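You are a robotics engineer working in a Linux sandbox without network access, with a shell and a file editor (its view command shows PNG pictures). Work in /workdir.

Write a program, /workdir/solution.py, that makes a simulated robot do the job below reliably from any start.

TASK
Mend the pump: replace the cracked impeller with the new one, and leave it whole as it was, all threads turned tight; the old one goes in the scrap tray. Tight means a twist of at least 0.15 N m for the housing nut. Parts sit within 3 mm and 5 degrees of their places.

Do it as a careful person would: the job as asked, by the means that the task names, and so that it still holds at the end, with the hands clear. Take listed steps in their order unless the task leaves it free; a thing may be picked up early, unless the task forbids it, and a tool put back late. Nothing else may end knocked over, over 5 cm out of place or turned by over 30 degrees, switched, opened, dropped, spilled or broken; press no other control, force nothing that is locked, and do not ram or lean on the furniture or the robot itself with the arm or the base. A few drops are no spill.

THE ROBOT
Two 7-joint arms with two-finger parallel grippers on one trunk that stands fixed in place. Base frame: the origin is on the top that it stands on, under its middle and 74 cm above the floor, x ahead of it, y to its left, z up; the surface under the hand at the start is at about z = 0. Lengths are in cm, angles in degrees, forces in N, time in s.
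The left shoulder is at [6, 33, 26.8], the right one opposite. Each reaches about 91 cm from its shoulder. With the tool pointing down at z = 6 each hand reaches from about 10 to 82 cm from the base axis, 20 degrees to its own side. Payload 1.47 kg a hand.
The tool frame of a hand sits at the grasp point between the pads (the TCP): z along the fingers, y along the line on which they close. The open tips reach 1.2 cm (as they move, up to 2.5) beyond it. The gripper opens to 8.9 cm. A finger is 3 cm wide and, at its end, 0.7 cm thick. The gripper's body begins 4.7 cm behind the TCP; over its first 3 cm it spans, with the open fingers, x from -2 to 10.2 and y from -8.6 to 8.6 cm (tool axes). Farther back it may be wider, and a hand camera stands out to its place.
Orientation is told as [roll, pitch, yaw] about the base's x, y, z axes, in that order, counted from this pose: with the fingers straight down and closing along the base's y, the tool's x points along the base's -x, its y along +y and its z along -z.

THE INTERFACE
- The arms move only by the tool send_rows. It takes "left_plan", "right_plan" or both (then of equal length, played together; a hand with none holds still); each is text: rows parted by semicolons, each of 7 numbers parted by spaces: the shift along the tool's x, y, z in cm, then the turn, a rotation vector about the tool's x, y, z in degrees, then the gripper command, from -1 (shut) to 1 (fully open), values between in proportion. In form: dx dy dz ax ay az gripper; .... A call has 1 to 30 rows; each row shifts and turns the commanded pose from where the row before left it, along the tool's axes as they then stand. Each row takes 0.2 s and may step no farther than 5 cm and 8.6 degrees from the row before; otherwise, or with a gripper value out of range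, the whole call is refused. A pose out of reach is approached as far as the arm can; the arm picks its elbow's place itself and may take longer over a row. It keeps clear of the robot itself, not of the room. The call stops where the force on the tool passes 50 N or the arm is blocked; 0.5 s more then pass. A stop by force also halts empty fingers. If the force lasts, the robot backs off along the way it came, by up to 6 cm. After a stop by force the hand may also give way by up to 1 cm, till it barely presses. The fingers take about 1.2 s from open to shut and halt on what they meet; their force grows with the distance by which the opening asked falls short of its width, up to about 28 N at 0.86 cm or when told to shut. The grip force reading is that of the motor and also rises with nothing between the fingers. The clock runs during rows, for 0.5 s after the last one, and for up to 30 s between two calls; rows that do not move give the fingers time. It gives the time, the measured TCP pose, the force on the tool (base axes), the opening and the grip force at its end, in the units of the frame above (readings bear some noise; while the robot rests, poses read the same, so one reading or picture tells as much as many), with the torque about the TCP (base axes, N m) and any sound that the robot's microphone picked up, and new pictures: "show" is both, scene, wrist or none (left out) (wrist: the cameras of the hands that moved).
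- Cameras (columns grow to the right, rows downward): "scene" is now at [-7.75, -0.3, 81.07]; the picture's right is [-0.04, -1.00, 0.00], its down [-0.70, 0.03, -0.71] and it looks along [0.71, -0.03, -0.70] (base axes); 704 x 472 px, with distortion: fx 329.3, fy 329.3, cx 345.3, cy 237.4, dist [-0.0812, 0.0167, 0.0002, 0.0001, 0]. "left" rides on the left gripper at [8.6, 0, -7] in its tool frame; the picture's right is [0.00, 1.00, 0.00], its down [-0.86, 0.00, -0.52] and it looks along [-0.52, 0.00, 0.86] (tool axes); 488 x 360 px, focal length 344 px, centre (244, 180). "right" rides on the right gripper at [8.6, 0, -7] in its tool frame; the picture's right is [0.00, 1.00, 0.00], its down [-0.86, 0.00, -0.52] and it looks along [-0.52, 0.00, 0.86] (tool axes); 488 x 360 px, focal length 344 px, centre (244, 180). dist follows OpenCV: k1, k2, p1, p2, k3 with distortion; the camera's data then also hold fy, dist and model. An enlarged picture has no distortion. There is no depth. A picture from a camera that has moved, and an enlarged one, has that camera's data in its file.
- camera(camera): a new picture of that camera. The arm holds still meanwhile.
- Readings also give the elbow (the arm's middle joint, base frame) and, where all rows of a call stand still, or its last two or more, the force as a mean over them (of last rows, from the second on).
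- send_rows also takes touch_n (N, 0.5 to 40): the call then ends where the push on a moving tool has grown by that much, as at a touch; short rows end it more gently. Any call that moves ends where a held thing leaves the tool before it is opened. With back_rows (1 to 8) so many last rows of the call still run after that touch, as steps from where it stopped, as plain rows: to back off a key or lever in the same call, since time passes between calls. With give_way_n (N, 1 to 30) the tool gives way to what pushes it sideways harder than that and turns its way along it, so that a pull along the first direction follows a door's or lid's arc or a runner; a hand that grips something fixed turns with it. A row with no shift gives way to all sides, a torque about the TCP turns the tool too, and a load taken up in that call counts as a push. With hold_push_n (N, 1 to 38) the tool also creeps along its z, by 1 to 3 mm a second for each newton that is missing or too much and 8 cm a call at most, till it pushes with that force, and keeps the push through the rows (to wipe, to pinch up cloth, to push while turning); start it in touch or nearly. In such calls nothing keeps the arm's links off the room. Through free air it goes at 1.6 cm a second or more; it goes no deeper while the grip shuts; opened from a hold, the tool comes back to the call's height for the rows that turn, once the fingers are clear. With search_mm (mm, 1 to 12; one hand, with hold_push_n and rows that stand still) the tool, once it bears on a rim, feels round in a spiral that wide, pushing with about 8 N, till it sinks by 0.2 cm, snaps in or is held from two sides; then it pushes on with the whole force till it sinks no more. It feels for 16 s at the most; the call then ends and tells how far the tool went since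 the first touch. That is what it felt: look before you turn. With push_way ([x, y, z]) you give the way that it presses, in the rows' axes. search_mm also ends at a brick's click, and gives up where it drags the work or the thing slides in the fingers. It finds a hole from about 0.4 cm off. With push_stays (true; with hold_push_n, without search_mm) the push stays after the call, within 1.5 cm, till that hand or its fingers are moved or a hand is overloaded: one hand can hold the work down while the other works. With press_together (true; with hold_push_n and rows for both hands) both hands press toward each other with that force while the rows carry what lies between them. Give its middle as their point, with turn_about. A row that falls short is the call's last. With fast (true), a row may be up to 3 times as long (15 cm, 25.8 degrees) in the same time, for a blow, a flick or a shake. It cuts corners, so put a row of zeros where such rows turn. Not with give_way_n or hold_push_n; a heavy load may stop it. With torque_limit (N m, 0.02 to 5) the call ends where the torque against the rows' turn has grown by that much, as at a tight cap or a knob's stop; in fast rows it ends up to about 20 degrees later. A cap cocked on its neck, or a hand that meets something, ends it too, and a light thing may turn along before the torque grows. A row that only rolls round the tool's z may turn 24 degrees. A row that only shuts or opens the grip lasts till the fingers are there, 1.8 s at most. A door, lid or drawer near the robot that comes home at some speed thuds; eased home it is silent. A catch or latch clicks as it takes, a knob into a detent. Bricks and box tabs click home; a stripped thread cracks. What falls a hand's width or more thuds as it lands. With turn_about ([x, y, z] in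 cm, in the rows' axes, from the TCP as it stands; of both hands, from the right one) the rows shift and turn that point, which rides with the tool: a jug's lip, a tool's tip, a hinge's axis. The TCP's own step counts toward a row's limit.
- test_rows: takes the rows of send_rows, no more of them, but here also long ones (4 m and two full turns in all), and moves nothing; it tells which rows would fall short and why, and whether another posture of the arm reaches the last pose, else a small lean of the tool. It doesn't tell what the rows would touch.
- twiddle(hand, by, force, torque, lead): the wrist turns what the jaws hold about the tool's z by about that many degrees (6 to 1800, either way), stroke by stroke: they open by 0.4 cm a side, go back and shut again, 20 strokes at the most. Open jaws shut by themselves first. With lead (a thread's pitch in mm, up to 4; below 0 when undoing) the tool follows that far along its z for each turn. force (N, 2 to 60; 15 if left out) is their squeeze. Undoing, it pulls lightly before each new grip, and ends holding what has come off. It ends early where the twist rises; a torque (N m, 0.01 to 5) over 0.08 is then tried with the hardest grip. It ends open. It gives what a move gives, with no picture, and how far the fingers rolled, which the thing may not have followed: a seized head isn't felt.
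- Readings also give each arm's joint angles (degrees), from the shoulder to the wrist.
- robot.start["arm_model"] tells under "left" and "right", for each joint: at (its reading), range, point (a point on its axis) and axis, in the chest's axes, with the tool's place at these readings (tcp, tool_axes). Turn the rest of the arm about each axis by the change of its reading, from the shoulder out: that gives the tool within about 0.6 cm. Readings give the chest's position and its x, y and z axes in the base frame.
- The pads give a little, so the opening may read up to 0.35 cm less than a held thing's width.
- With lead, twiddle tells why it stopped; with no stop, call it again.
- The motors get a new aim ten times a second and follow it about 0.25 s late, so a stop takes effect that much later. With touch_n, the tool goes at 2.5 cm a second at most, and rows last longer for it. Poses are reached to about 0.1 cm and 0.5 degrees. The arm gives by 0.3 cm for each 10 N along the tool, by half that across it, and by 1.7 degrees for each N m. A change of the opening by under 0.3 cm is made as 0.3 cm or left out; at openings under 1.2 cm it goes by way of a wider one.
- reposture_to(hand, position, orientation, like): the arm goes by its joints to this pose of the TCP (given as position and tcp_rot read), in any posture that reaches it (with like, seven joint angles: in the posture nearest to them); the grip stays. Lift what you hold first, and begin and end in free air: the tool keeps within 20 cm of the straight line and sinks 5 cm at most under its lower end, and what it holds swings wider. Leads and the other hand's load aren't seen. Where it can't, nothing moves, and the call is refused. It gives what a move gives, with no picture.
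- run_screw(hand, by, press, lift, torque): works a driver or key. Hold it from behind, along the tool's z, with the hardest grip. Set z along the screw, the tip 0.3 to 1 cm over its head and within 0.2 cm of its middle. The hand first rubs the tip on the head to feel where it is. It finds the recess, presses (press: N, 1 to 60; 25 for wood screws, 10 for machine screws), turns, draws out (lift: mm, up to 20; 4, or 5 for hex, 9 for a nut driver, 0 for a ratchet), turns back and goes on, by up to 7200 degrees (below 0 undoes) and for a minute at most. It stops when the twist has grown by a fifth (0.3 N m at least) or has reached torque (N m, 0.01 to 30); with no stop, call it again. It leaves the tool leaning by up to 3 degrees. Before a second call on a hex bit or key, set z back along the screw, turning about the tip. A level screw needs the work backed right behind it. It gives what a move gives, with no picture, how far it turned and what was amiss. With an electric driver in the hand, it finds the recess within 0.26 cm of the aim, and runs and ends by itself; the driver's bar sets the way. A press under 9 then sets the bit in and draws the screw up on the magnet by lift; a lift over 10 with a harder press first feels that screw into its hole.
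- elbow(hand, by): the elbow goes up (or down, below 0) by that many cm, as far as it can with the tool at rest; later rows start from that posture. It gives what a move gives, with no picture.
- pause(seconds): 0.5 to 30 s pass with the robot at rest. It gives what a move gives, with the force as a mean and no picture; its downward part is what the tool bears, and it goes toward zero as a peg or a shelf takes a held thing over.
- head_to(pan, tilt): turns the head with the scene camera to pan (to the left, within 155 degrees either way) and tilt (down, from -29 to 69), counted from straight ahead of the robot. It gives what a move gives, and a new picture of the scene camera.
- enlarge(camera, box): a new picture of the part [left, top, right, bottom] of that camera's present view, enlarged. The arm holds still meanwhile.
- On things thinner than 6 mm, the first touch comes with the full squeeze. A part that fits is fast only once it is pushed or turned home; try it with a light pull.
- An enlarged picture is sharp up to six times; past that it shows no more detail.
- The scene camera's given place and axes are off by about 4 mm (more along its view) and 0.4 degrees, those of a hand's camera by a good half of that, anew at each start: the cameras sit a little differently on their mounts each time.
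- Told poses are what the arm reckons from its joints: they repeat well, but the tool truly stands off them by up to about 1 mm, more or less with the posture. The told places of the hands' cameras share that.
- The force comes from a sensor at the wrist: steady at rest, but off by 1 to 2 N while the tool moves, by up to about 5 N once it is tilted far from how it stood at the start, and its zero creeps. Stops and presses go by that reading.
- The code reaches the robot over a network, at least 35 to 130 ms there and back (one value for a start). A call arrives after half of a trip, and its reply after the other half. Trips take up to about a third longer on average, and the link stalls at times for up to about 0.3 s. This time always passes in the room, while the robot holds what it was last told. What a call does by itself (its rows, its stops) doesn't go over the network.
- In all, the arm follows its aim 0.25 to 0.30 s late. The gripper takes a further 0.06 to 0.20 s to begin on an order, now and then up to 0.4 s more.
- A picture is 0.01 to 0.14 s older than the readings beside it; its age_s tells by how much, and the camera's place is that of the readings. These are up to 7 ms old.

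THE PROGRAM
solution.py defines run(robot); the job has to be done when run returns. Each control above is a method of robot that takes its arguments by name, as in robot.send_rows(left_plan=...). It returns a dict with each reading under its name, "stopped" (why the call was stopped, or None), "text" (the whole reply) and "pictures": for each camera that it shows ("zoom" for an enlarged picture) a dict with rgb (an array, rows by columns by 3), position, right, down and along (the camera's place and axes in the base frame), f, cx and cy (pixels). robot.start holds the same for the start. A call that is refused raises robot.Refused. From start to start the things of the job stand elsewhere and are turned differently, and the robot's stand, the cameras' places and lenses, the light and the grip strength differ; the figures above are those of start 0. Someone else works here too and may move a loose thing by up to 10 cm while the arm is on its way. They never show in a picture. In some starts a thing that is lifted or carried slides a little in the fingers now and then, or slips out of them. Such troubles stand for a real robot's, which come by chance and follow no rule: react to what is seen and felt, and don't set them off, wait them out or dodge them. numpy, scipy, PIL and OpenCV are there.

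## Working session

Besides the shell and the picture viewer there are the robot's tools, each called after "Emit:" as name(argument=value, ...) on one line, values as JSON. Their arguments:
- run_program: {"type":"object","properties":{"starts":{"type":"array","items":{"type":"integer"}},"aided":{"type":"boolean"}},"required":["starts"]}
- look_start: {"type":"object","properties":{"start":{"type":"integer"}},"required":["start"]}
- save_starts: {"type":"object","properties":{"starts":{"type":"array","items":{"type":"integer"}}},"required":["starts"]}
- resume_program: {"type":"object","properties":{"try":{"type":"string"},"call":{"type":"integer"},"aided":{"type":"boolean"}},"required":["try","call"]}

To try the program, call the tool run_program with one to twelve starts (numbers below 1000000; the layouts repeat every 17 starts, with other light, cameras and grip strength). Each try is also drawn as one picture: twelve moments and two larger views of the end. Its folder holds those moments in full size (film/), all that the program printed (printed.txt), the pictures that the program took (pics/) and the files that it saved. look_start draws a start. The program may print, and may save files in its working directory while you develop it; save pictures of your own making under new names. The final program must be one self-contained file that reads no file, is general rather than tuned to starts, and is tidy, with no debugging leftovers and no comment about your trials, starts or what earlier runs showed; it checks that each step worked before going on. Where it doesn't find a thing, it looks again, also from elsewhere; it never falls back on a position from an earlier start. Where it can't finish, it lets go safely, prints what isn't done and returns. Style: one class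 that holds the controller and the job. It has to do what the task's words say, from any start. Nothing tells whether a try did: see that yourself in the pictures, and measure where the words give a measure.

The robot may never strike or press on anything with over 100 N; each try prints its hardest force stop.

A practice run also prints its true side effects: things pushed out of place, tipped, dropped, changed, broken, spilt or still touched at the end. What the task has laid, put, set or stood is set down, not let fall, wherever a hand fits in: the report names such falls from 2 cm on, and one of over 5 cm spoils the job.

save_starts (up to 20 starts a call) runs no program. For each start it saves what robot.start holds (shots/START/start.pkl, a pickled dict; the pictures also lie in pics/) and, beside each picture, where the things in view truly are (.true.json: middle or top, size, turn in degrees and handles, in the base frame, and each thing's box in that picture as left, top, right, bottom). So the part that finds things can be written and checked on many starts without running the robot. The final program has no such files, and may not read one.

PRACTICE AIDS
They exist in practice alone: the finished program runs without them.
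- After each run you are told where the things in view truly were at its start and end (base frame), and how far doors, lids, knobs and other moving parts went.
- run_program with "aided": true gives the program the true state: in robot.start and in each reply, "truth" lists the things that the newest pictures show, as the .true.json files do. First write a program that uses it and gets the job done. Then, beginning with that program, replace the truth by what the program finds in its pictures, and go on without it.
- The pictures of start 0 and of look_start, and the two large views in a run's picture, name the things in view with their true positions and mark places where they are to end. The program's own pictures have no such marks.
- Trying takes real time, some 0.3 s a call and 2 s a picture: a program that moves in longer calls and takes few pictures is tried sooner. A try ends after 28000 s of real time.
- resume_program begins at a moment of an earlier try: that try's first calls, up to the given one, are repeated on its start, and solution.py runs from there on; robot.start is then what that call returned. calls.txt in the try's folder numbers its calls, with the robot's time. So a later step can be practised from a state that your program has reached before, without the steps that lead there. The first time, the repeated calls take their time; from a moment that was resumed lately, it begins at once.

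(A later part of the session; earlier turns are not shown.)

```bash
cd /workdir && ls && ls src dev runs | head -80 && wc -l src/*.py && cat src/geo.py
```

```text
dev
pics
runs
shots
solution.py
src
start0
dev:
build.py
common.py
ctl.py
e1.py
e2.py
e3.py
e4.py
e5.py
e6.py
e7.py
lib.py
mont.py
shim.py
t1.py
t2.py
t3.py
t4.py
vis.py

runs:
002_start1
003_start9
004_start9
005_start9
006_start9
007_start9
008_start9
009_start9
010_start9
011_start0
011_start10
011_start11
011_start13
011_start14
011_start15
011_start16
011_start2
011_start3
011_start4
011_start5
011_start6
012_start0
012_start3
012_start9
013_start9
014_start9
015_start9
016_start9
017_start9
018_start9
019_start9

src:
geo.py
job.py
shapes.py
vision.py
  166 src/geo.py
  527 src/job.py
   75 src/shapes.py
  224 src/vision.py
  992 total
"""Mends the pump: nuts and housing off, impeller swapped, housing and nuts back on.

Lengths are in cm and angles in degrees. A pose, of a hand or of a part, is
[x, y, z, yaw, lean about x, lean about y]; a hand's yaw counts whole turns.
A part's pose is that of the middle of its foot.
"""
import cv2
import numpy as np
from scipy.spatial.transform import Rotation

SIDE = {'left': 1, 'right': -1}
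UP = np.array([0., 0., 1.])
FLIP = np.diag([-1., 1., -1.])      # the tool's axes at yaw 0, fingers down
ALL, FLAT, PLACE = [0, 1, 2, 3, 4, 5], [0, 1, 3], [0, 1]    # the free terms of a fit
TRAVEL, PARKED = 20., 33.           # heights of the TCP: over the kit, over everything
MAP_MIDDLE, MAP_HALF, CELL = (45., 0.), 65., .5


# ---------------------------------------------------------------- geometry

def turn(vector):
    return Rotation.from_rotvec(vector, degrees=True).as_matrix()


def heading(angle):
    return np.stack([np.cos(np.radians(angle)), np.sin(np.radians(angle))], -1)


def bearing(vector):
    return np.degrees(np.arctan2(vector[1], vector[0]))


def nearest(angle, to, period=360.):
    """The angle, shifted by whole periods to lie nearest to another."""
    return angle - period * np.round((angle - to) / period)


def apart(a, b):
    return float(np.hypot(a[0] - b[0], a[1] - b[1]))


def pose_at(place, z, yaw=0., lean=(0., 0.)):
    return np.array([place[0], place[1], z, yaw, lean[0], lean[1]], float)


def raised(pose, by):
    return pose + [0, 0, by, 0, 0, 0]


def backed(pose, by):
    """The pose moved along its own upward axis."""
    return pose + np.r_[by * axes(pose)[:, 2], 0, 0, 0]


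def axes(pose):
    return turn([pose[4], pose[5], 0]) @ turn([0, 0, pose[3]])


def tilt(pose):
    return float(np.hypot(pose[4], pose[5]))


def pose_of(place, rotation, yaw_near=0.):
    hinge = np.cross(UP, rotation[:, 2])
    sine = np.linalg.norm(hinge)
    lean = (hinge / sine if sine > 1e-9 else np.array([1., 0, 0])) \
        * np.degrees(np.arctan2(sine, rotation[2, 2]))
    yaw = bearing(turn(lean).T @ rotation[:, 0])
    return pose_at(place, place[2], nearest(yaw, yaw_near), lean)


def compose(a, b):
    """Pose b, given in the frame of pose a, in the frame that a is given in."""
    return pose_of(a[:3] + axes(a) @ b[:3], axes(a) @ axes(b), a[3] + b[3])


def inverse(pose):
    return pose_of(-pose[:3] @ axes(pose), axes(pose).T, -pose[3])


def finger_reach(width):
    """How far the finger tips stand beyond the TCP at this opening."""
    return float(np.interp(width, [0, 2.2, 3.6, 5.3, 6.7, 8.9], [2.47, 2.56, 2.49, 2.27, 1.98, 1.29]))


def shoulder(hand):
    return np.array([6., 33. * SIDE[hand], 26.8])


def middle_yaw(hand, place):
    """The yaw that puts the wrist's roll in the middle of its range at this place."""
    return bearing(place[:2] - shoulder(hand)[:2]) + 180 * SIDE[hand]


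def wound(hand, pose):
    """The pose with its yaw brought into the wrist's range."""
    return pose_at(pose, pose[2], nearest(pose[3], middle_yaw(hand, pose)), pose[4:])


def leaned(hand, pose, by, about):
    """The pose leaned toward the shoulder, about a point."""
    rotation = turn([*(-by * heading(middle_yaw(hand, pose) - 90)), 0])
    return pose_of(about + rotation @ (pose[:3] - about), rotation @ axes(pose), pose[3])


def strain(hand, pose):
    """How awkward the pose is for the arm: 0 is easy, 10 or more is at its limit."""
    axis, out = axes(pose)[:, 2], np.r_[-heading(middle_yaw(hand, pose)), 0]
    wrist = pose[:3] + 24.7 * axis - 7.6 * (out - axis * (axis @ out))
    far = np.linalg.norm(wrist - shoulder(hand)) - 60
    near = 30 - apart(pose, shoulder(hand))
    twist = abs(pose[3] - middle_yaw(hand, pose)) - 145
    return max(far, 0) ** 2 / 2 + max(near, 0) ** 2 / 8 + max(twist, 0) ** 2 / 40


def line(start, end, step, degrees=8.3):
    change = end - start
    count = int(np.ceil(max(1, np.linalg.norm(change[:3]) / step, np.linalg.norm(change[3:]) / degrees)))
    return [start + change * (k + 1) / count for k in range(count)]


def arc(hand, start, end, step):
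    """Poses from start to end along a bow round the shoulder."""
    ends = [[apart(pose, shoulder(hand)), bearing(pose[:2] - shoulder(hand)[:2])] for pose in (start, end)]
    swing = np.radians(abs(ends[1][1] - ends[0][1])) * max(ends[0][0], ends[1][0])
    length = np.linalg.norm([swing, ends[1][0] - ends[0][0], end[2] - start[2]])
    count = max(len(line(start, end, step)), int(np.ceil(length / step)))
    return [np.r_[shoulder(hand)[:2] + radius * heading(angle), pose[2:]] for (radius, angle), pose
            in zip(np.linspace(*ends, count + 1)[1:], np.linspace(start, end, count + 1)[1:])]


def rows_text(poses, width):
    """The rows that lead through the poses, from the first on, with this opening."""
    rows = []
    for start, end in zip(poses, poses[1:]):
        tool = axes(start) @ FLIP
        spin = Rotation.from_matrix(tool.T @ axes(end) @ FLIP).as_rotvec(degrees=True)
        rows.append([*((end[:3] - start[:3]) @ tool), *spin, np.clip(width / 4.45 - 1, -1, 1)])
    return ';'.join(' '.join('%.4f' % number for number in row) for row in rows)


def hand_points(width):
    """Points on the underside of the hand, in the frame of its pose."""
    half = width / 2
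    finger = [(x, side * y, z) for side in (1, -1) for x, y, z in
              [(x, y, -finger_reach(width)) for x in (-1, 1) for y in (half, half + .8)]
              + [(x, y, z) for x in (-1.5, 1.5) for y, z in ((half + 1.5, 0), (half + 4.2, 3.5))]]
    body = [(x, y, z) for x in (-11, -7, -3, 2) for y in (-4.5, 0, 4.5) for z in (4.7, 9)]
    wrist = [(*(5 * heading(angle)), z) for angle in range(0, 360, 60) for z in (11, 18)]
    return np.array(finger + body + wrist, float)


def gaps(shape, pose, points):
    """About how far each point lies outside the shape; below 0 inside."""
    local = (points - pose[:3]) @ axes(pose)
    return np.min([(local @ normals.T - limits).max(1) for normals, limits in map(faces, shape)], 0)


def faces(prism):
    outline, bottom, top = prism
    side = np.roll(outline, -1, 0) - outline
    normals = side[:, ::-1] * [1, -1] / np.linalg.norm(side, axis=1, keepdims=True)
    return (np.vstack([np.c_[normals, np.zeros(len(side))], UP, -UP]),
            np.r_[(normals * outline).sum(1), top, -bottom])
```

```bash
cd /workdir && cat src/shapes.py && cat src/vision.py
```

```text
# ---------------------------------------------------------------- the kit's shapes
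# A shape is a list of upright convex prisms (outline, bottom, top); one without height is a mark.

def disc(radius, bottom, top, at=(0, 0)):
    return radius * heading(np.arange(0, 360, 10)) + at, bottom, top


def ring(radius, z, at=(0, 0)):
    return disc(radius, z + .02, z + .02, at)


def block(x, y, bottom, top, yaw=0.):
    corners = np.array([[x[0], y[0]], [x[1], y[0]], [x[1], y[1]], [x[0], y[1]]])
    return corners @ turn([0, 0, yaw])[:2, :2].T, bottom, top


def flange(corner, bottom, top):
    return np.vstack([stud + corner * heading(bearing(stud) + np.linspace(-60, 60, 9))
                      for stud in STUDS]), bottom, top


def shifted(shape, at, z):
    return [(outline + at, bottom + z, top + z) for outline, bottom, top in shape]


def fingers(width):
    """The fingers in the frame of the hand's pose."""
    low = -finger_reach(width)
    return [block((-1.5, 1.5), sorted([side * (width / 2), side * (width / 2 + 2.5)]), low, 6)
            for side in (1, -1)]


BOARD_TOP = .9
STUDS = 4.6 * heading(np.array([0., 120., 240.]))
PITCH, STROKE = .1, 290
# Heights over the pump's foot.
PLATE_TOP, SHAFT_TOP, NUT_SEAT, STUD_TOP = 6.6, 8.6, 9.7, 10.9

NUT = [disc(1.1, .7, 1.92), disc(.79, 0, .7), ring(.315, 1.92)]
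HOUSING = [disc(3.06, 0, 2.45), flange(.89, 2.45, 3.1), disc(1.09, 3.4, 4.75), ring(1.39, 3.1)] \
    + [ring(.37, 3.1, stud) for stud in STUDS]
IMPELLER = [disc(1.3, 0, 2.2), ring(.82, 2.2), ring(.64, 2.19)] \
    + [block((1.2, 2.2), (-.16, .16), 0, 2.2, yaw) for yaw in range(0, 360, 45)] \
    + [disc(.225, 0, 2.2, 2.28 * heading(yaw)) for yaw in range(0, 360, 45)]
BARE_PUMP = [block((-6.5, 6.5), (-8, 8), 0, 2), flange(.89, 5.9, 6.5), disc(2.95, 6.5, PLATE_TOP),
             disc(.58, PLATE_TOP, SHAFT_TOP)] \
    + [disc(.3, 6.5, STUD_TOP - .3, stud) for stud in STUDS] \
    + [disc(.2, STUD_TOP - .3, STUD_TOP, stud) for stud in STUDS]
TRAY = [(np.vstack([corner + 1.2 * heading(yaw + np.linspace(0, 90, 7)) for corner, yaw in
                    (((4.3, 5.3), 0), ((-4.3, 5.3), 90), ((-4.3, -5.3), 180), ((4.3, -5.3), 270))]), 0, 2.8)]

# What the hand has to keep clear of.
PUMP_BULK = [BARE_PUMP[0], block((-3, 3), (-8, 8), 0, 6), flange(1.2, 0, 11.7)]
TRAY_BULK = [block((-5.5, 5.5), (-6.5, 6.5), 0, .4)] \
    + [block((5.1, 5.5), (-6.5, 6.5), 0, 2.8, yaw) for yaw in (0, 180)] \
    + [block((6.1, 6.5), (-5.5, 5.5), 0, 2.8, yaw) for yaw in (90, 270)]

NUTS = ['first nut', 'second nut', 'third nut']
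# period: of the yaw (0: round); grip: the TCP's height over the foot; width: across the grip.
KINDS = {
    'nut': dict(shape=NUT, bulk=[disc(1.2, 0, 1.9)], radius=1.2, height=1.9, period=0,
                grip=3.1, width=2.2, opening=4.2),
    'housing': dict(shape=HOUSING, bulk=[flange(.9, 0, 4.8)], radius=5.5, height=4.8, period=120,
                    grip=6., width=2.15, opening=4.4),
    'impeller': dict(shape=IMPELLER, bulk=[disc(2.5, 0, 2.2)], radius=2.5, height=2.2, period=45,
                     grip=2.65, width=4.85, opening=6.6),
    'tray': dict(shape=TRAY, bulk=TRAY_BULK, radius=8.5, height=2.8, period=180),
    'pump': dict(shape=BARE_PUMP, bulk=PUMP_BULK, radius=8., height=11.6, period=360),
}


def kind(name):
    return KINDS[name.split()[-1]]


# ---------------------------------------------------------------- seeing
# A view is a dict: a picture with its camera's place ('eye') and axes, and the shapes that
# stand in the way ('covers', each with its pose).

def view_of(picture, mount=np.zeros(6), covers=()):
    frame = np.column_stack([picture['right'], picture['down'], picture['along']]).astype(float)
    told = dict(picture, eye=np.array(picture['position'], float), frame=frame, covers=list(covers),
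                image=cv2.GaussianBlur(np.sqrt(np.float32(picture['rgb']) + 10), (0, 0), .8))
    return remounted(told, mount)


def remounted(view, mount):
    """The view with its camera shifted and turned about its own axes."""
    return dict(view, eye=view['eye'] + view['frame'] @ mount[:3], frame=view['frame'] @ turn(mount[3:]))


def project(view, points):
    local = (np.asarray(points, float) - view['eye']) @ view['frame']
    x, y = np.moveaxis(local[..., :2] / np.maximum(local[..., 2:], .1), -1, 0)
    if view.get('dist') is not None:
        k1, k2, p1, p2, k3 = view['dist']
        r2 = np.minimum(x * x + y * y, 3)
        bulge = 1 + r2 * (k1 + r2 * (k2 + r2 * k3))
        x, y = (x * bulge + 2 * p1 * x * y + p2 * (r2 + 2 * x * x),
                y * bulge + 2 * p2 * x * y + p1 * (r2 + 2 * y * y))
    return np.stack([view['cx'] + view['f'] * x, view['cy'] + view.get('fy', view['f']) * y], -1)


def in_frame(view, pixels, margin=3):
    size = np.array(view['rgb'].shape[1::-1])
    return ((pixels > margin) & (pixels < size - margin)).all(-1)


def sample(image, pixels):
    return cv2.remap(image, np.float32(pixels - .5), None, cv2.INTER_LINEAR, borderMode=cv2.BORDER_REPLICATE)


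def ground(centre, z, half, cell):
    """A square grid of points at height z, indexed [x, y]."""
    steps = np.arange(-round(half / cell), round(half / cell) + 1) * cell
    x, y = np.meshgrid(centre[0] + steps, centre[1] + steps, indexing='ij')
    return np.stack([x, y, np.full_like(x, z)], -1)


def blocked(prism, points, eye):
    """Which of the points the prism hides from the eye."""
    normals, limits = faces(prism)
    room, rate = limits - points @ normals.T, (eye - points) @ normals.T + 1e-12
    enter = np.where(rate < 0, room / rate, 0).max(1)
    leave = np.where(rate > 0, room / rate, 1).min(1)
    return np.maximum(enter, 0) < leave


def seen_edges(view, shape, pose, gap=.15):
    """Points on the edges that the view shows of the shape, and their directions, in its frame."""
    rotation = axes(pose)
    eye = (view['eye'] - pose[:3]) @ rotation
    found = []
    for owner, (outline, bottom, top) in enumerate(shape):
        side = np.roll(outline, -1, 0) - outline
        length = np.linalg.norm(side, axis=1)
        facing = (side[:, ::-1] * [1, -1] * (eye[:2] - outline)).sum(1) > 0
        ends = np.cumsum(length)
        along = np.arange(gap / 2, ends[-1], gap)
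        k = np.searchsorted(ends, along)
        way = side[k] / length[k, None]
        place = outline[k] + way * (along - ends[k] + length[k])[:, None]
        rims = [(top - .01, eye[2] > top), (bottom + .01, eye[2] < bottom)]
        for z, in_sight in rims if top > bottom else rims[:1]:
            found += [[*p, z, *w, 0, owner] for p, w, front in zip(place, way, facing[k])
                      if in_sight or front and top > bottom]
        found += [[*corner, z, 0, 0, 1, owner] for corner in outline[facing != np.roll(facing, 1)]
                  for z in np.arange(bottom + gap, top - gap / 2, gap)]
    found = np.array(found)
    points, world = found[:, :3], found[:, :3] @ rotation.T + pose[:3]
    keep = in_frame(view, project(view, world))
    for owner, prism in enumerate(shape):
        if prism[2] > prism[1]:
            keep &= ~blocked(prism, points, eye) | (found[:, 6] == owner)
    for cover, at in view['covers']:
        for prism in cover:
            keep &= ~blocked(prism, (world - at[:3]) @ axes(at), (view['eye'] - at[:3]) @ axes(at))
    return points[keep], found[keep, 3:6]


def best_matches(view, shape, poses, radius, cell=.08, count=1):
    """Slides each of the poses over the level within the radius; gives the best (score, pose) pairs."""
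    size = max(np.abs(prism[0]).max() for prism in shape) + 3
    level = np.mean([p[2] + max(prism[2] for prism in shape) * axes(p)[2, 2] * .8 for p in poses])
    grid = ground(poses[0], level, radius + size, cell)
    pixels = project(view, grid)
    scale = cell * view['f'] / np.linalg.norm(view['eye'] - poses[0][:3])
    flat = sample(cv2.GaussianBlur(view['image'], (0, 0), .4 * scale), pixels)
    gx, gy = cv2.Sobel(flat, -1, 0, 1, scale=1 / 8), cv2.Sobel(flat, -1, 1, 0, scale=1 / 8)
    field = np.dstack([(gx * gx - gy * gy).sum(2), 2 * (gx * gy).sum(2)])
    field *= (in_frame(view, pixels) / ((gx * gx + gy * gy).sum(2) + .1))[..., None]
    field = cv2.GaussianBlur(np.float32(field), (0, 0), .8)
    n = round(size / cell)
    offsets = ground((0, 0), 0, (len(grid) // 2 - n) * cell, cell)
    matches = []
    for pose in poses:
        points, ways = seen_edges(view, shape, pose, 2 * cell)
        if len(points) < 10:
            continue
        rays = np.stack([points, points + .01 * ways]) @ axes(pose).T + pose[:3] - view['eye']
        start, end = (view['eye'] + rays * ((level - view['eye'][2]) / rays[..., 2:]))[..., :2]
        cells = np.round((start - poses[0][:2]) / cell).astype(int)
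        inside = (np.abs(cells) <= n).all(1)
        template = np.zeros((2 * n + 1, 2 * n + 1, 2), np.float32)
        np.add.at(template, tuple(cells[inside].T + n),
                  -heading(2 * bearing((end - start)[inside].T)) / len(points))
        score = cv2.matchTemplate(field, template, cv2.TM_CCORR)
        score[np.linalg.norm(offsets, axis=2) > radius] = -1
        for _ in range(count):
            peak = np.unravel_index(score.argmax(), score.shape)
            matches.append((float(score[peak]), pose + [*offsets[peak], 0, 0, 0]))
            score[np.linalg.norm(offsets - offsets[peak], axis=2) < 1] = -1
    return sorted(matches, key=lambda match: -match[0])


def edge_marks(view, shape, pose, reach):
    """Pairs the shape's edge points with the picture's edges that lie within reach of them."""
    points, ways = seen_edges(view, shape, pose)
    if len(points) < 12:
        return None
    world = points @ axes(pose).T + pose[:3]
    pixels = project(view, world)
    along = project(view, world + .01 * ways @ axes(pose).T) - pixels
    along /= np.linalg.norm(along, axis=1, keepdims=True) + 1e-12
    across = along[:, ::-1] * [1, -1]
    scale = view['f'] / ((world - view['eye']) @ view['frame'][:, 2])
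    span = max(2.5, reach * scale.mean())
    steps = np.arange(-np.ceil(span) - 1, np.ceil(span) + 1.1, .5)
    line = pixels[:, None] + steps[:, None] * across[:, None]
    profile = sum(sample(view['image'], line + k * along[:, None]) for k in (-1, 0, 1)) / 3
    slope = np.linalg.norm(np.gradient(profile, .5, axis=1), axis=2)
    before, middle, after = slope[:, :-2], slope[:, 1:-1], slope[:, 2:]
    peak = (middle >= before) & (middle > after) & (middle > .15)
    merit = peak * middle / (middle + .6) * np.exp(-(steps[1:-1] / span) ** 2)
    at = np.arange(len(points)), merit.argmax(1)
    bend = np.minimum(before[at] - 2 * middle[at] + after[at], -1e-6)
    offset = steps[1:-1][at[1]] + np.clip((before[at] - after[at]) / bend / 4, -.25, .25)
    weight = peak[at] * middle[at] / (middle[at] + .4)
    return points, pixels + offset[:, None] * across, across / scale[:, None], weight


def fit(views, shape, pose, free, reaches=(.3, .15, .08, .05), calibrate=False):
    """Draws the shape onto the edges in the views, by the free terms of its pose and, on request,
    the camera's mount. Gives the pose, the share of its edges that are confirmed, and the mount."""
    pose, mount = np.array(pose, float), np.zeros(6)

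    def unpack(change):
        step = np.zeros(6)
        step[free] = change[:len(free)]
        rotation = turn([step[4], step[5], 0]) @ axes(pose) @ turn([0, 0, step[3]])
        return (pose_of(pose[:3] + step[:3], rotation, pose[3]),
                mount + change[len(free):] if calibrate else mount)

    def misses(at, on):
        rotation = axes(at)
        return np.concatenate([
            ((project(remounted(view, on), points @ rotation.T + at[:3]) - pixels) * across).sum(1)
            for view, (points, pixels, across, _) in zip(views, marks)])

    size = len(free) + 6 * calibrate
    stiffness = np.r_[np.full(len(free), 1e-4), np.full(6 * calibrate, .3)]
    for reach in reaches:
        marks = [edge_marks(remounted(view, mount), shape, pose, reach) for view in views]
        if any(mark is None for mark in marks):
            return pose, 0., mount
        weight = np.concatenate([mark[3] for mark in marks])
        miss, change = misses(pose, mount), np.zeros(size)
        slopes = np.column_stack([(misses(*unpack(step)) - miss) * 100 for step in np.eye(size) / 100])
        pull = stiffness * np.r_[np.zeros(len(free)), mount][:size]
        for spread in reach * np.array([1, .5, .3, .3, .3]):
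            trust = weight / (1 + ((miss + slopes @ change) / spread) ** 2)
            change = -np.linalg.solve(slopes.T * trust @ slopes + np.diag(stiffness),
                                      slopes.T @ (trust * miss) + pull)
        pose, mount = unpack(change)
    return pose, float(np.mean((np.abs(misses(pose, mount)) < .06) & (weight > 0))), mount


def colours(view, grid):
    """Hue (degrees), saturation and value at the grid's points; the value is 0 outside the picture."""
    pixels = project(view, grid)
    rgb = sample(np.float32(view['rgb']), pixels) * in_frame(view, pixels)[..., None]
    return np.moveaxis(cv2.cvtColor(np.float32(rgb / 255), cv2.COLOR_RGB2HSV), 2, 0)


def coloured(name, hue, saturation, value):
    """Where a thing of that name could be, by its colour."""
    if name == 'board':
        return (hue > 85) & (hue < 185) & (saturation > .07) & (value > .12)
    if name == 'tray':
        return ((hue < 13) | (hue > 340)) & (saturation > .45) & (value > .2)
    if name == 'new impeller':
        return (hue > 200) & (hue < 250) & (saturation > .3) & (value > .1)
    if name == 'old impeller':
        return (value > 0) & (value < .22) & (saturation < .6)
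    if name in NUTS:
        return (value > .15) & (saturation < .3) & ~coloured('board', hue, saturation, value)
    return (hue > 13) & (hue < 50) & (saturation > .35)


def morphed(mask, how, cells):
    kernel = cv2.getStructuringElement(cv2.MORPH_ELLIPSE, (cells, cells))
    return cv2.morphologyEx(np.uint8(mask), how, kernel) > 0


def patches(mask):
    """The mask's connected patches, the largest first."""
    count, labels, stats, _ = cv2.connectedComponentsWithStats(np.uint8(mask))
    return [labels == k + 1 for k in np.argsort(-stats[1:, cv2.CC_STAT_AREA])[:40]]


def hull(mask):
    outline = cv2.convexHull(cv2.findNonZero(np.uint8(mask)))
    return cv2.fillConvexPoly(np.zeros(mask.shape, np.uint8), outline, 1) > 0


def room_within(mask):
    return cv2.distanceTransform(np.uint8(mask), cv2.DIST_L2, 5) * CELL
```

```bash
cd /workdir && sed -n 1,290p src/job.py
```

```text
# ---------------------------------------------------------------- the controller and the job

class PumpMender:
    """A step that has to be taken again raises LookupError; one that can't be done, RuntimeError."""

    def __init__(self, robot):
        self.robot, self.state = robot, dict(robot.start)
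        self.aim, self.opening, self.lens, self.mount = {}, {}, {}, {}
        for hand, side in SIDE.items():
            place, roll = np.array(self.state[hand + '_position']), self.state[hand + '_joint angles'][6]
            self.aim[hand] = self.measured(hand, middle_yaw(hand, place) + side * roll)
            self.opening[hand] = self.state[hand + '_width']
            self.lens[hand] = view_of(robot.start['pictures'][hand]), self.aim[hand]
        self.hand = None            # the hand in the work area; the other is parked
        self.worker = None          # the hand that works on the pump
        self.held = None            # the name of what the hand holds
        self.grasp = None           # its pose in the hand's frame
        self.lying = {}             # where the loose things were last seen
        self.fitted = {'old impeller', 'housing', *NUTS}
        self.stud = dict(zip(NUTS, STUDS))
        self.grid = ground(MAP_MIDDLE, BOARD_TOP, MAP_HALF, CELL)
        self.board_room = self.free_room = self.scene = None

    # ---- moving

    def call(self, control, **arguments):
        reply = getattr(self.robot, control)(**arguments)
        self.state.update(reply)
        return reply

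    def measured(self, hand, yaw_near=None):
        rotation = Rotation.from_euler('xyz', self.state[hand + '_tcp_rot'], degrees=True).as_matrix()
        return pose_of(np.array(self.state[hand + '_position'], float), rotation,
                       self.aim[hand][3] if yaw_near is None else yaw_near)

    def reading(self, name):
        return np.array(self.state[self.hand + '_' + name])

    def send(self, poses, **options):
        """Leads the hand through the poses; tells whether it got to the last."""
        hand = self.hand
        for first in range(0, len(poses), 30):
            part = [self.aim[hand], *poses[first:first + 30]]
            reply = self.call('send_rows', **{hand + '_plan': rows_text(part, self.opening[hand])}, **options)
            short = bool(reply['stopped']) or 'out of reach' in reply['text']
            self.aim[hand] = part[-1]
            if short or 'hold_push_n' in options or 'give_way_n' in options:
                self.aim[hand] = self.measured(hand, part[len(part) // 2][3] if short else None)
            if self.held and self.reading('width') < .6 * kind(self.held)['width']:
                name, self.held = self.held, None
                self.lying[name] = compose(self.measured(hand), self.grasp)
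                raise LookupError('the %s slipped out of the fingers' % name)
            if short:
                return False
        return True

    def move(self, goal, step=3., **options):
        return self.send(line(self.aim[self.hand], goal, step), **options)

    def roll(self, by, degrees=23.9, **options):
        start = self.aim[self.hand]
        return self.send(line(start, start + [0, 0, 0, by, 0, 0], 1, degrees), **options)

    def grip(self, width):
        self.opening[self.hand] = width
        self.send([self.aim[self.hand]])
        return float(self.reading('width'))

    def route(self, goal):
        """The poses that lead to the goal over everything on the way, ending slowly."""
        hand, start, step = self.hand, self.aim[self.hand], 3. if self.held else 4.5
        near = backed(goal, .3)
        poses = [start]
        if apart(start, goal) > 2 or abs(start[3] - goal[3]) > 20:
            up, over = (backed(pose, max(0, TRAVEL - pose[2]) / axes(pose)[2, 2]) for pose in (start, near))
            poses += line(start, up, step)
            if abs(up[2] - over[2]) > 8:
                low = min(up, over, key=lambda pose: pose[2])
                inward = max(0, apart(low, shoulder(hand)) - 50) * heading(middle_yaw(hand, low))
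                poses += arc(hand, up, pose_at(low[:2] + inward, max(up[2], over[2]), low[3]), step)
            poses += arc(hand, poses[-1], over, step)
        return poses[1:] + line(poses[-1], near, step) + [goal, goal]

    def go(self, goal):
        if not self.send(self.route(goal)):
            raise LookupError('the %s hand did not get through' % self.hand)

    def can_go(self, goal):
        poses = [self.aim[self.hand], *self.route(goal)]
        poses = [poses[k] for k in np.linspace(0, len(poses) - 1, min(len(poses), 25)).round().astype(int)]
        plan = {self.hand + '_plan': rows_text(poses, self.opening[self.hand])}
        return 'short' not in self.robot.test_rows(**plan)['text']

    def park(self):
        if self.hand:
            start = self.aim[self.hand]
            place = shoulder(self.hand)[:2] + 30 * heading(50 * SIDE[self.hand])
            yaw = np.clip(start[3] - middle_yaw(self.hand, start), -140, 140) + middle_yaw(self.hand, place)
            self.go(pose_at(place, PARKED, yaw))
        self.hand = None

    def use(self, hand):
        if hand != self.hand:
            self.park()
            self.hand = hand
        if hand not in self.mount:
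            self.calibrate()

    # ---- choosing places

    def on_map(self, layer, points):
        cells = np.round((np.asarray(points)[..., :2] - self.grid[0, 0, :2]) / CELL).astype(int)
        return layer[tuple(np.moveaxis(np.clip(cells, 0, len(layer) - 1), -1, 0))]

    def ground_at(self, points):
        return np.where(self.on_map(self.board_room, points) > 0, BOARD_TOP, 0.)

    def room_at(self, points, but):
        return np.min([gaps(kind(name)['bulk'], pose, points)
                       for name, pose in self.lying.items() if name != but], 0)

    def cost(self, goal, name):
        """How badly the hand fits there when it is opened for the named part."""
        points = hand_points(kind(name)['opening']) @ axes(goal).T + goal[:3]
        tight = np.maximum(1.2 - self.room_at(points, name), 0) ** 2 \
            + np.maximum(2 - self.on_map(self.free_room, points), 0) * (points[:, 2] < 28) / 4 \
            + np.maximum(self.ground_at(points) + .1 - points[:, 2], 0) * 10
        return tight.sum() + strain(self.hand, goal) + tilt(goal) / 10

    def choose(self, goals, name):
        """The best of the goals that the hand can reach."""
        goals = [wound(self.hand, goal) for goal in goals]
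        costs = [self.cost(goal, name) + abs(goal[3] - self.aim[self.hand][3]) / 400 for goal in goals]
        for k in np.argsort(costs)[:15]:
            if costs[k] < 25 and self.can_go(goals[k]):
                return goals[k]
        raise LookupError('the %s hand finds no way to the %s' % (self.hand, name))

    def free_spots(self, name):
        """Places on the board where the part can stand, the best first."""
        radius, cells = kind(name)['radius'], self.grid[::4, ::4].reshape(-1, 3)
        cells = cells[self.on_map(self.board_room, cells) > min(radius, 3.5) + 1.5]
        room = self.room_at(cells + [0, 0, .3], name) - radius
        if 'tray' in self.lying:
            room[gaps(TRAY, self.lying['tray'], cells + UP) < 0] = -9
        costs = [np.maximum(5 - gap, 0) ** 2 / 2 + apart(cell, self.lying['pump']) / 5
                 + 2 * strain(self.worker, wound(self.worker, pose_at(cell, TRAVEL, 0)) * [1, 1, 1, 0, 1, 1]
                              + [0, 0, 0, middle_yaw(self.worker, cell), 0, 0])
                 for cell, gap in zip(cells, room)]
        return [cells[k] for k in np.argsort(costs) if room[k] > 1]

    # ---- looking

    def look(self, middle, radius):
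        """An enlarged view from the hand's camera of what lies within the radius of a point."""
        pose, (lens, taken_at) = self.measured(self.hand), self.lens[self.hand]
        point = axes(taken_at) @ ((middle - pose[:3]) @ axes(pose)) + taken_at[:3]
        covers = [(fingers(self.reading('width')), pose)]
        return view_of(self.enlarge(self.hand, lens, point, radius), self.mount.get(self.hand, np.zeros(6)), covers)

    def enlarge(self, camera, view, point, radius):
        size = np.array(view['rgb'].shape[1::-1]) / 2
        half = size * np.clip(view['f'] * radius / np.linalg.norm(point - view['eye']) / size[1], 1 / 6, 1)
        middle = np.clip(project(view, point), half, 2 * size - half)
        box = [int(round(edge)) for edge in (*(middle - half), *(middle + half))]
        return self.call('enlarge', camera=camera, box=box)['pictures']['zoom']

    def shape_of(self, name):
        if name != 'pump':
            return kind(name)['shape']
        parts = [part for part in sorted(self.fitted) if 'impeller' not in part]
        return BARE_PUMP + [prism for part in parts for prism in shifted(kind(part)['shape'], *self.seat(part))]

    def seat(self, name):
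        return (self.stud[name], NUT_SEAT) if name in NUTS else (np.zeros(2), PLATE_TOP)

    def seat_pose(self, name):
        return compose(self.lying['pump'], pose_at(*self.seat(name)))

    def match(self, view, name, guess, radius, swing=360, free=FLAT):
        """The pose of the named thing near the guess, and the share of its edges that confirm it."""
        shape, period = self.shape_of(name), kind(name)['period']
        step = 20 / min(kind(name)['radius'], 5)
        span = min(swing, period / 2)
        poses = [guess + [0, 0, 0, yaw, 0, 0] for yaw in np.arange(-(span // step), span // step + 1) * step]
        cell = .06 if radius + kind(name)['radius'] < 5 else .1 if radius + kind(name)['radius'] < 12 else .16
        fits = [fit([view], shape, pose, free)[:2] for _, pose in best_matches(view, shape, poses, radius, cell)[:3]]
        return max(fits, key=lambda found: found[1], default=(guess, 0.))

    def survey(self):
        """Maps the board and the free table round it from the head's camera."""
        self.park()
        for head in (None, (0, 60), (0, 42), (35, 55), (-35, 55)):
            reply = self.call('head_to', pan=head[0], tilt=head[1]) if head else self.call('camera', camera='scene')
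            self.scene = view_of(reply['pictures']['scene'])
            hue, saturation, value = seen = colours(self.scene, self.grid)
            green = patches(morphed(coloured('board', *seen), cv2.MORPH_OPEN, 3))
            if green and green[0].sum() * CELL ** 2 > 700:
                break
        else:
            raise RuntimeError("the kit's board is not in sight")
        board = morphed(hull(green[0]), cv2.MORPH_DILATE, 3)
        rim = morphed(board, cv2.MORPH_DILATE, 17) & ~board & (value > 0)
        table = (np.abs(hue - np.median(hue[rim])) < 9) & (saturation > .65 * np.median(saturation[rim]))
        free = morphed(table | morphed(board, cv2.MORPH_DILATE, 5), cv2.MORPH_CLOSE, 3)
        for patch in patches(~free):
            free |= patch & (patch.sum() * CELL ** 2 < 100)
        free = next(patch for patch in patches(free) if patch[board].any())
        self.board_room, self.free_room = room_within(board), room_within(free | (self.grid[..., 0] < 14))

    def sightings(self, view, name):
        """Places where the view shows the thing's colour in about its size, the likeliest first."""
        fine = ground(MAP_MIDDLE, BOARD_TOP + 1, MAP_HALF, CELL / 2)
        mask = coloured(name, *colours(view, fine))
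        mask &= self.on_map(self.board_room if name == 'pump' else self.free_room, fine) > 0
        area, found = np.pi * kind(name)['radius'] ** 2, []
        for patch in patches(morphed(mask, cv2.MORPH_CLOSE, 3)):
            share = patch.sum() * (CELL / 2) ** 2 / area
            if .04 < share < 4:
                found.append((abs(np.log(share)), fine[patch].mean(0)))
        return [place for _, place in sorted(found, key=lambda item: item[0])]

    def spot_from_head(self, name):
        """Finds the pump or the tray in the head's camera."""
        for place in self.sightings(self.scene, name)[:3]:
            view = view_of(self.enlarge('scene', self.scene, place, 15))
            pose, quality = self.match(view, name, pose_at(place, BOARD_TOP), 7)
            if quality > .35:
                self.lying[name] = pose
                return
        raise LookupError('the %s is not in sight' % name)

    def calibrate(self):
        """Finds how the hand's camera truly sits, from views of the pump all round."""
        views, poses = [], []
        self.opening[self.hand] = 8.9
        turns = np.array([-135, -45, 45, 135]) + middle_yaw(self.hand, self.lying['pump'])
        for k, yaw in enumerate(sorted(turns, key=lambda yaw: abs(yaw - self.aim[self.hand][3]))):
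            pump = self.lying['pump']
            goal = pose_at(pump[:2] + 2.5 * heading(yaw + (90, 0, -90, 0)[k]), TRAVEL + 3 * (k % 2 == 0), yaw)
            if self.can_go(goal):
                self.go(goal)
                view = self.look(pump[:3] + 9 * UP, 8)
                pose, quality = self.match(self.covered(view), 'pump', pump, 3, 12)
                if quality > .35:
                    views, poses, self.lying['pump'] = views + [view], poses + [pose], pose
        if len(views) < 2:
            raise LookupError('the pump is not where it was seen')
        pose, quality, mount = fit(views, self.shape_of('pump'), np.mean(poses, 0), FLAT,
                                   (.5, .3, .15, .08, .05), calibrate=True)
        if quality < .6:
            raise LookupError('the views of the pump do not agree')
        self.lying['pump'], self.mount[self.hand] = pose, mount

    def covered(self, view):
        """Adds what hides parts of the pump to the view's covers."""
        if self.held:
            view['covers'].append((kind(self.held)['shape'], compose(self.measured(self.hand), self.grasp)))
        for name in self.fitted:
            if 'impeller' in name:
                view['covers'].append((kind(name)['bulk'], self.seat_pose(name)))
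        return view

    def see_pump(self, yaw):
        """Measures the pump from above, looking past what the hand holds."""
        for radius, height in ((2, 22), (2, 22), (12, 26)):
            pump = self.lying['pump']
            self.go(pose_at(pump[:2] + 3 * heading(yaw), height, yaw))
            view = self.covered(self.look(pump[:3] + 8 * UP, 5.5 + radius))
            pose, quality = self.match(view, 'pump', pump, radius, 4 * radius)
            if quality > .6:
                self.lying['pump'] = pose
                if apart(pose, pump) < 1.5:
                    return
        if quality <= .6:
            raise LookupError('the pump is not where it was seen')

    def see_held(self):
        """Measures how the part sits in the fingers."""
        hand, part = self.measured(self.hand), kind(self.held)
        guess = compose(hand, self.grasp)
        view = self.look(backed(guess, .6 * part['height'])[:3], part['radius'] + 1.2)
        pose, quality = self.match(view, self.held, guess, .8, 10, ALL)
        if quality > .6:
            self.grasp = compose(inverse(hand), pose)

    def hover(self, name, place):
        """Takes the hand to where its camera has a good view of the place."""
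        self.go(self.choose([leaned(self.hand, pose_at(place, place[2] + 15, yaw), by, place[:3])
                             for yaw in range(0, 360, 30) for by in (0, 10, 20, 30)], name))
```

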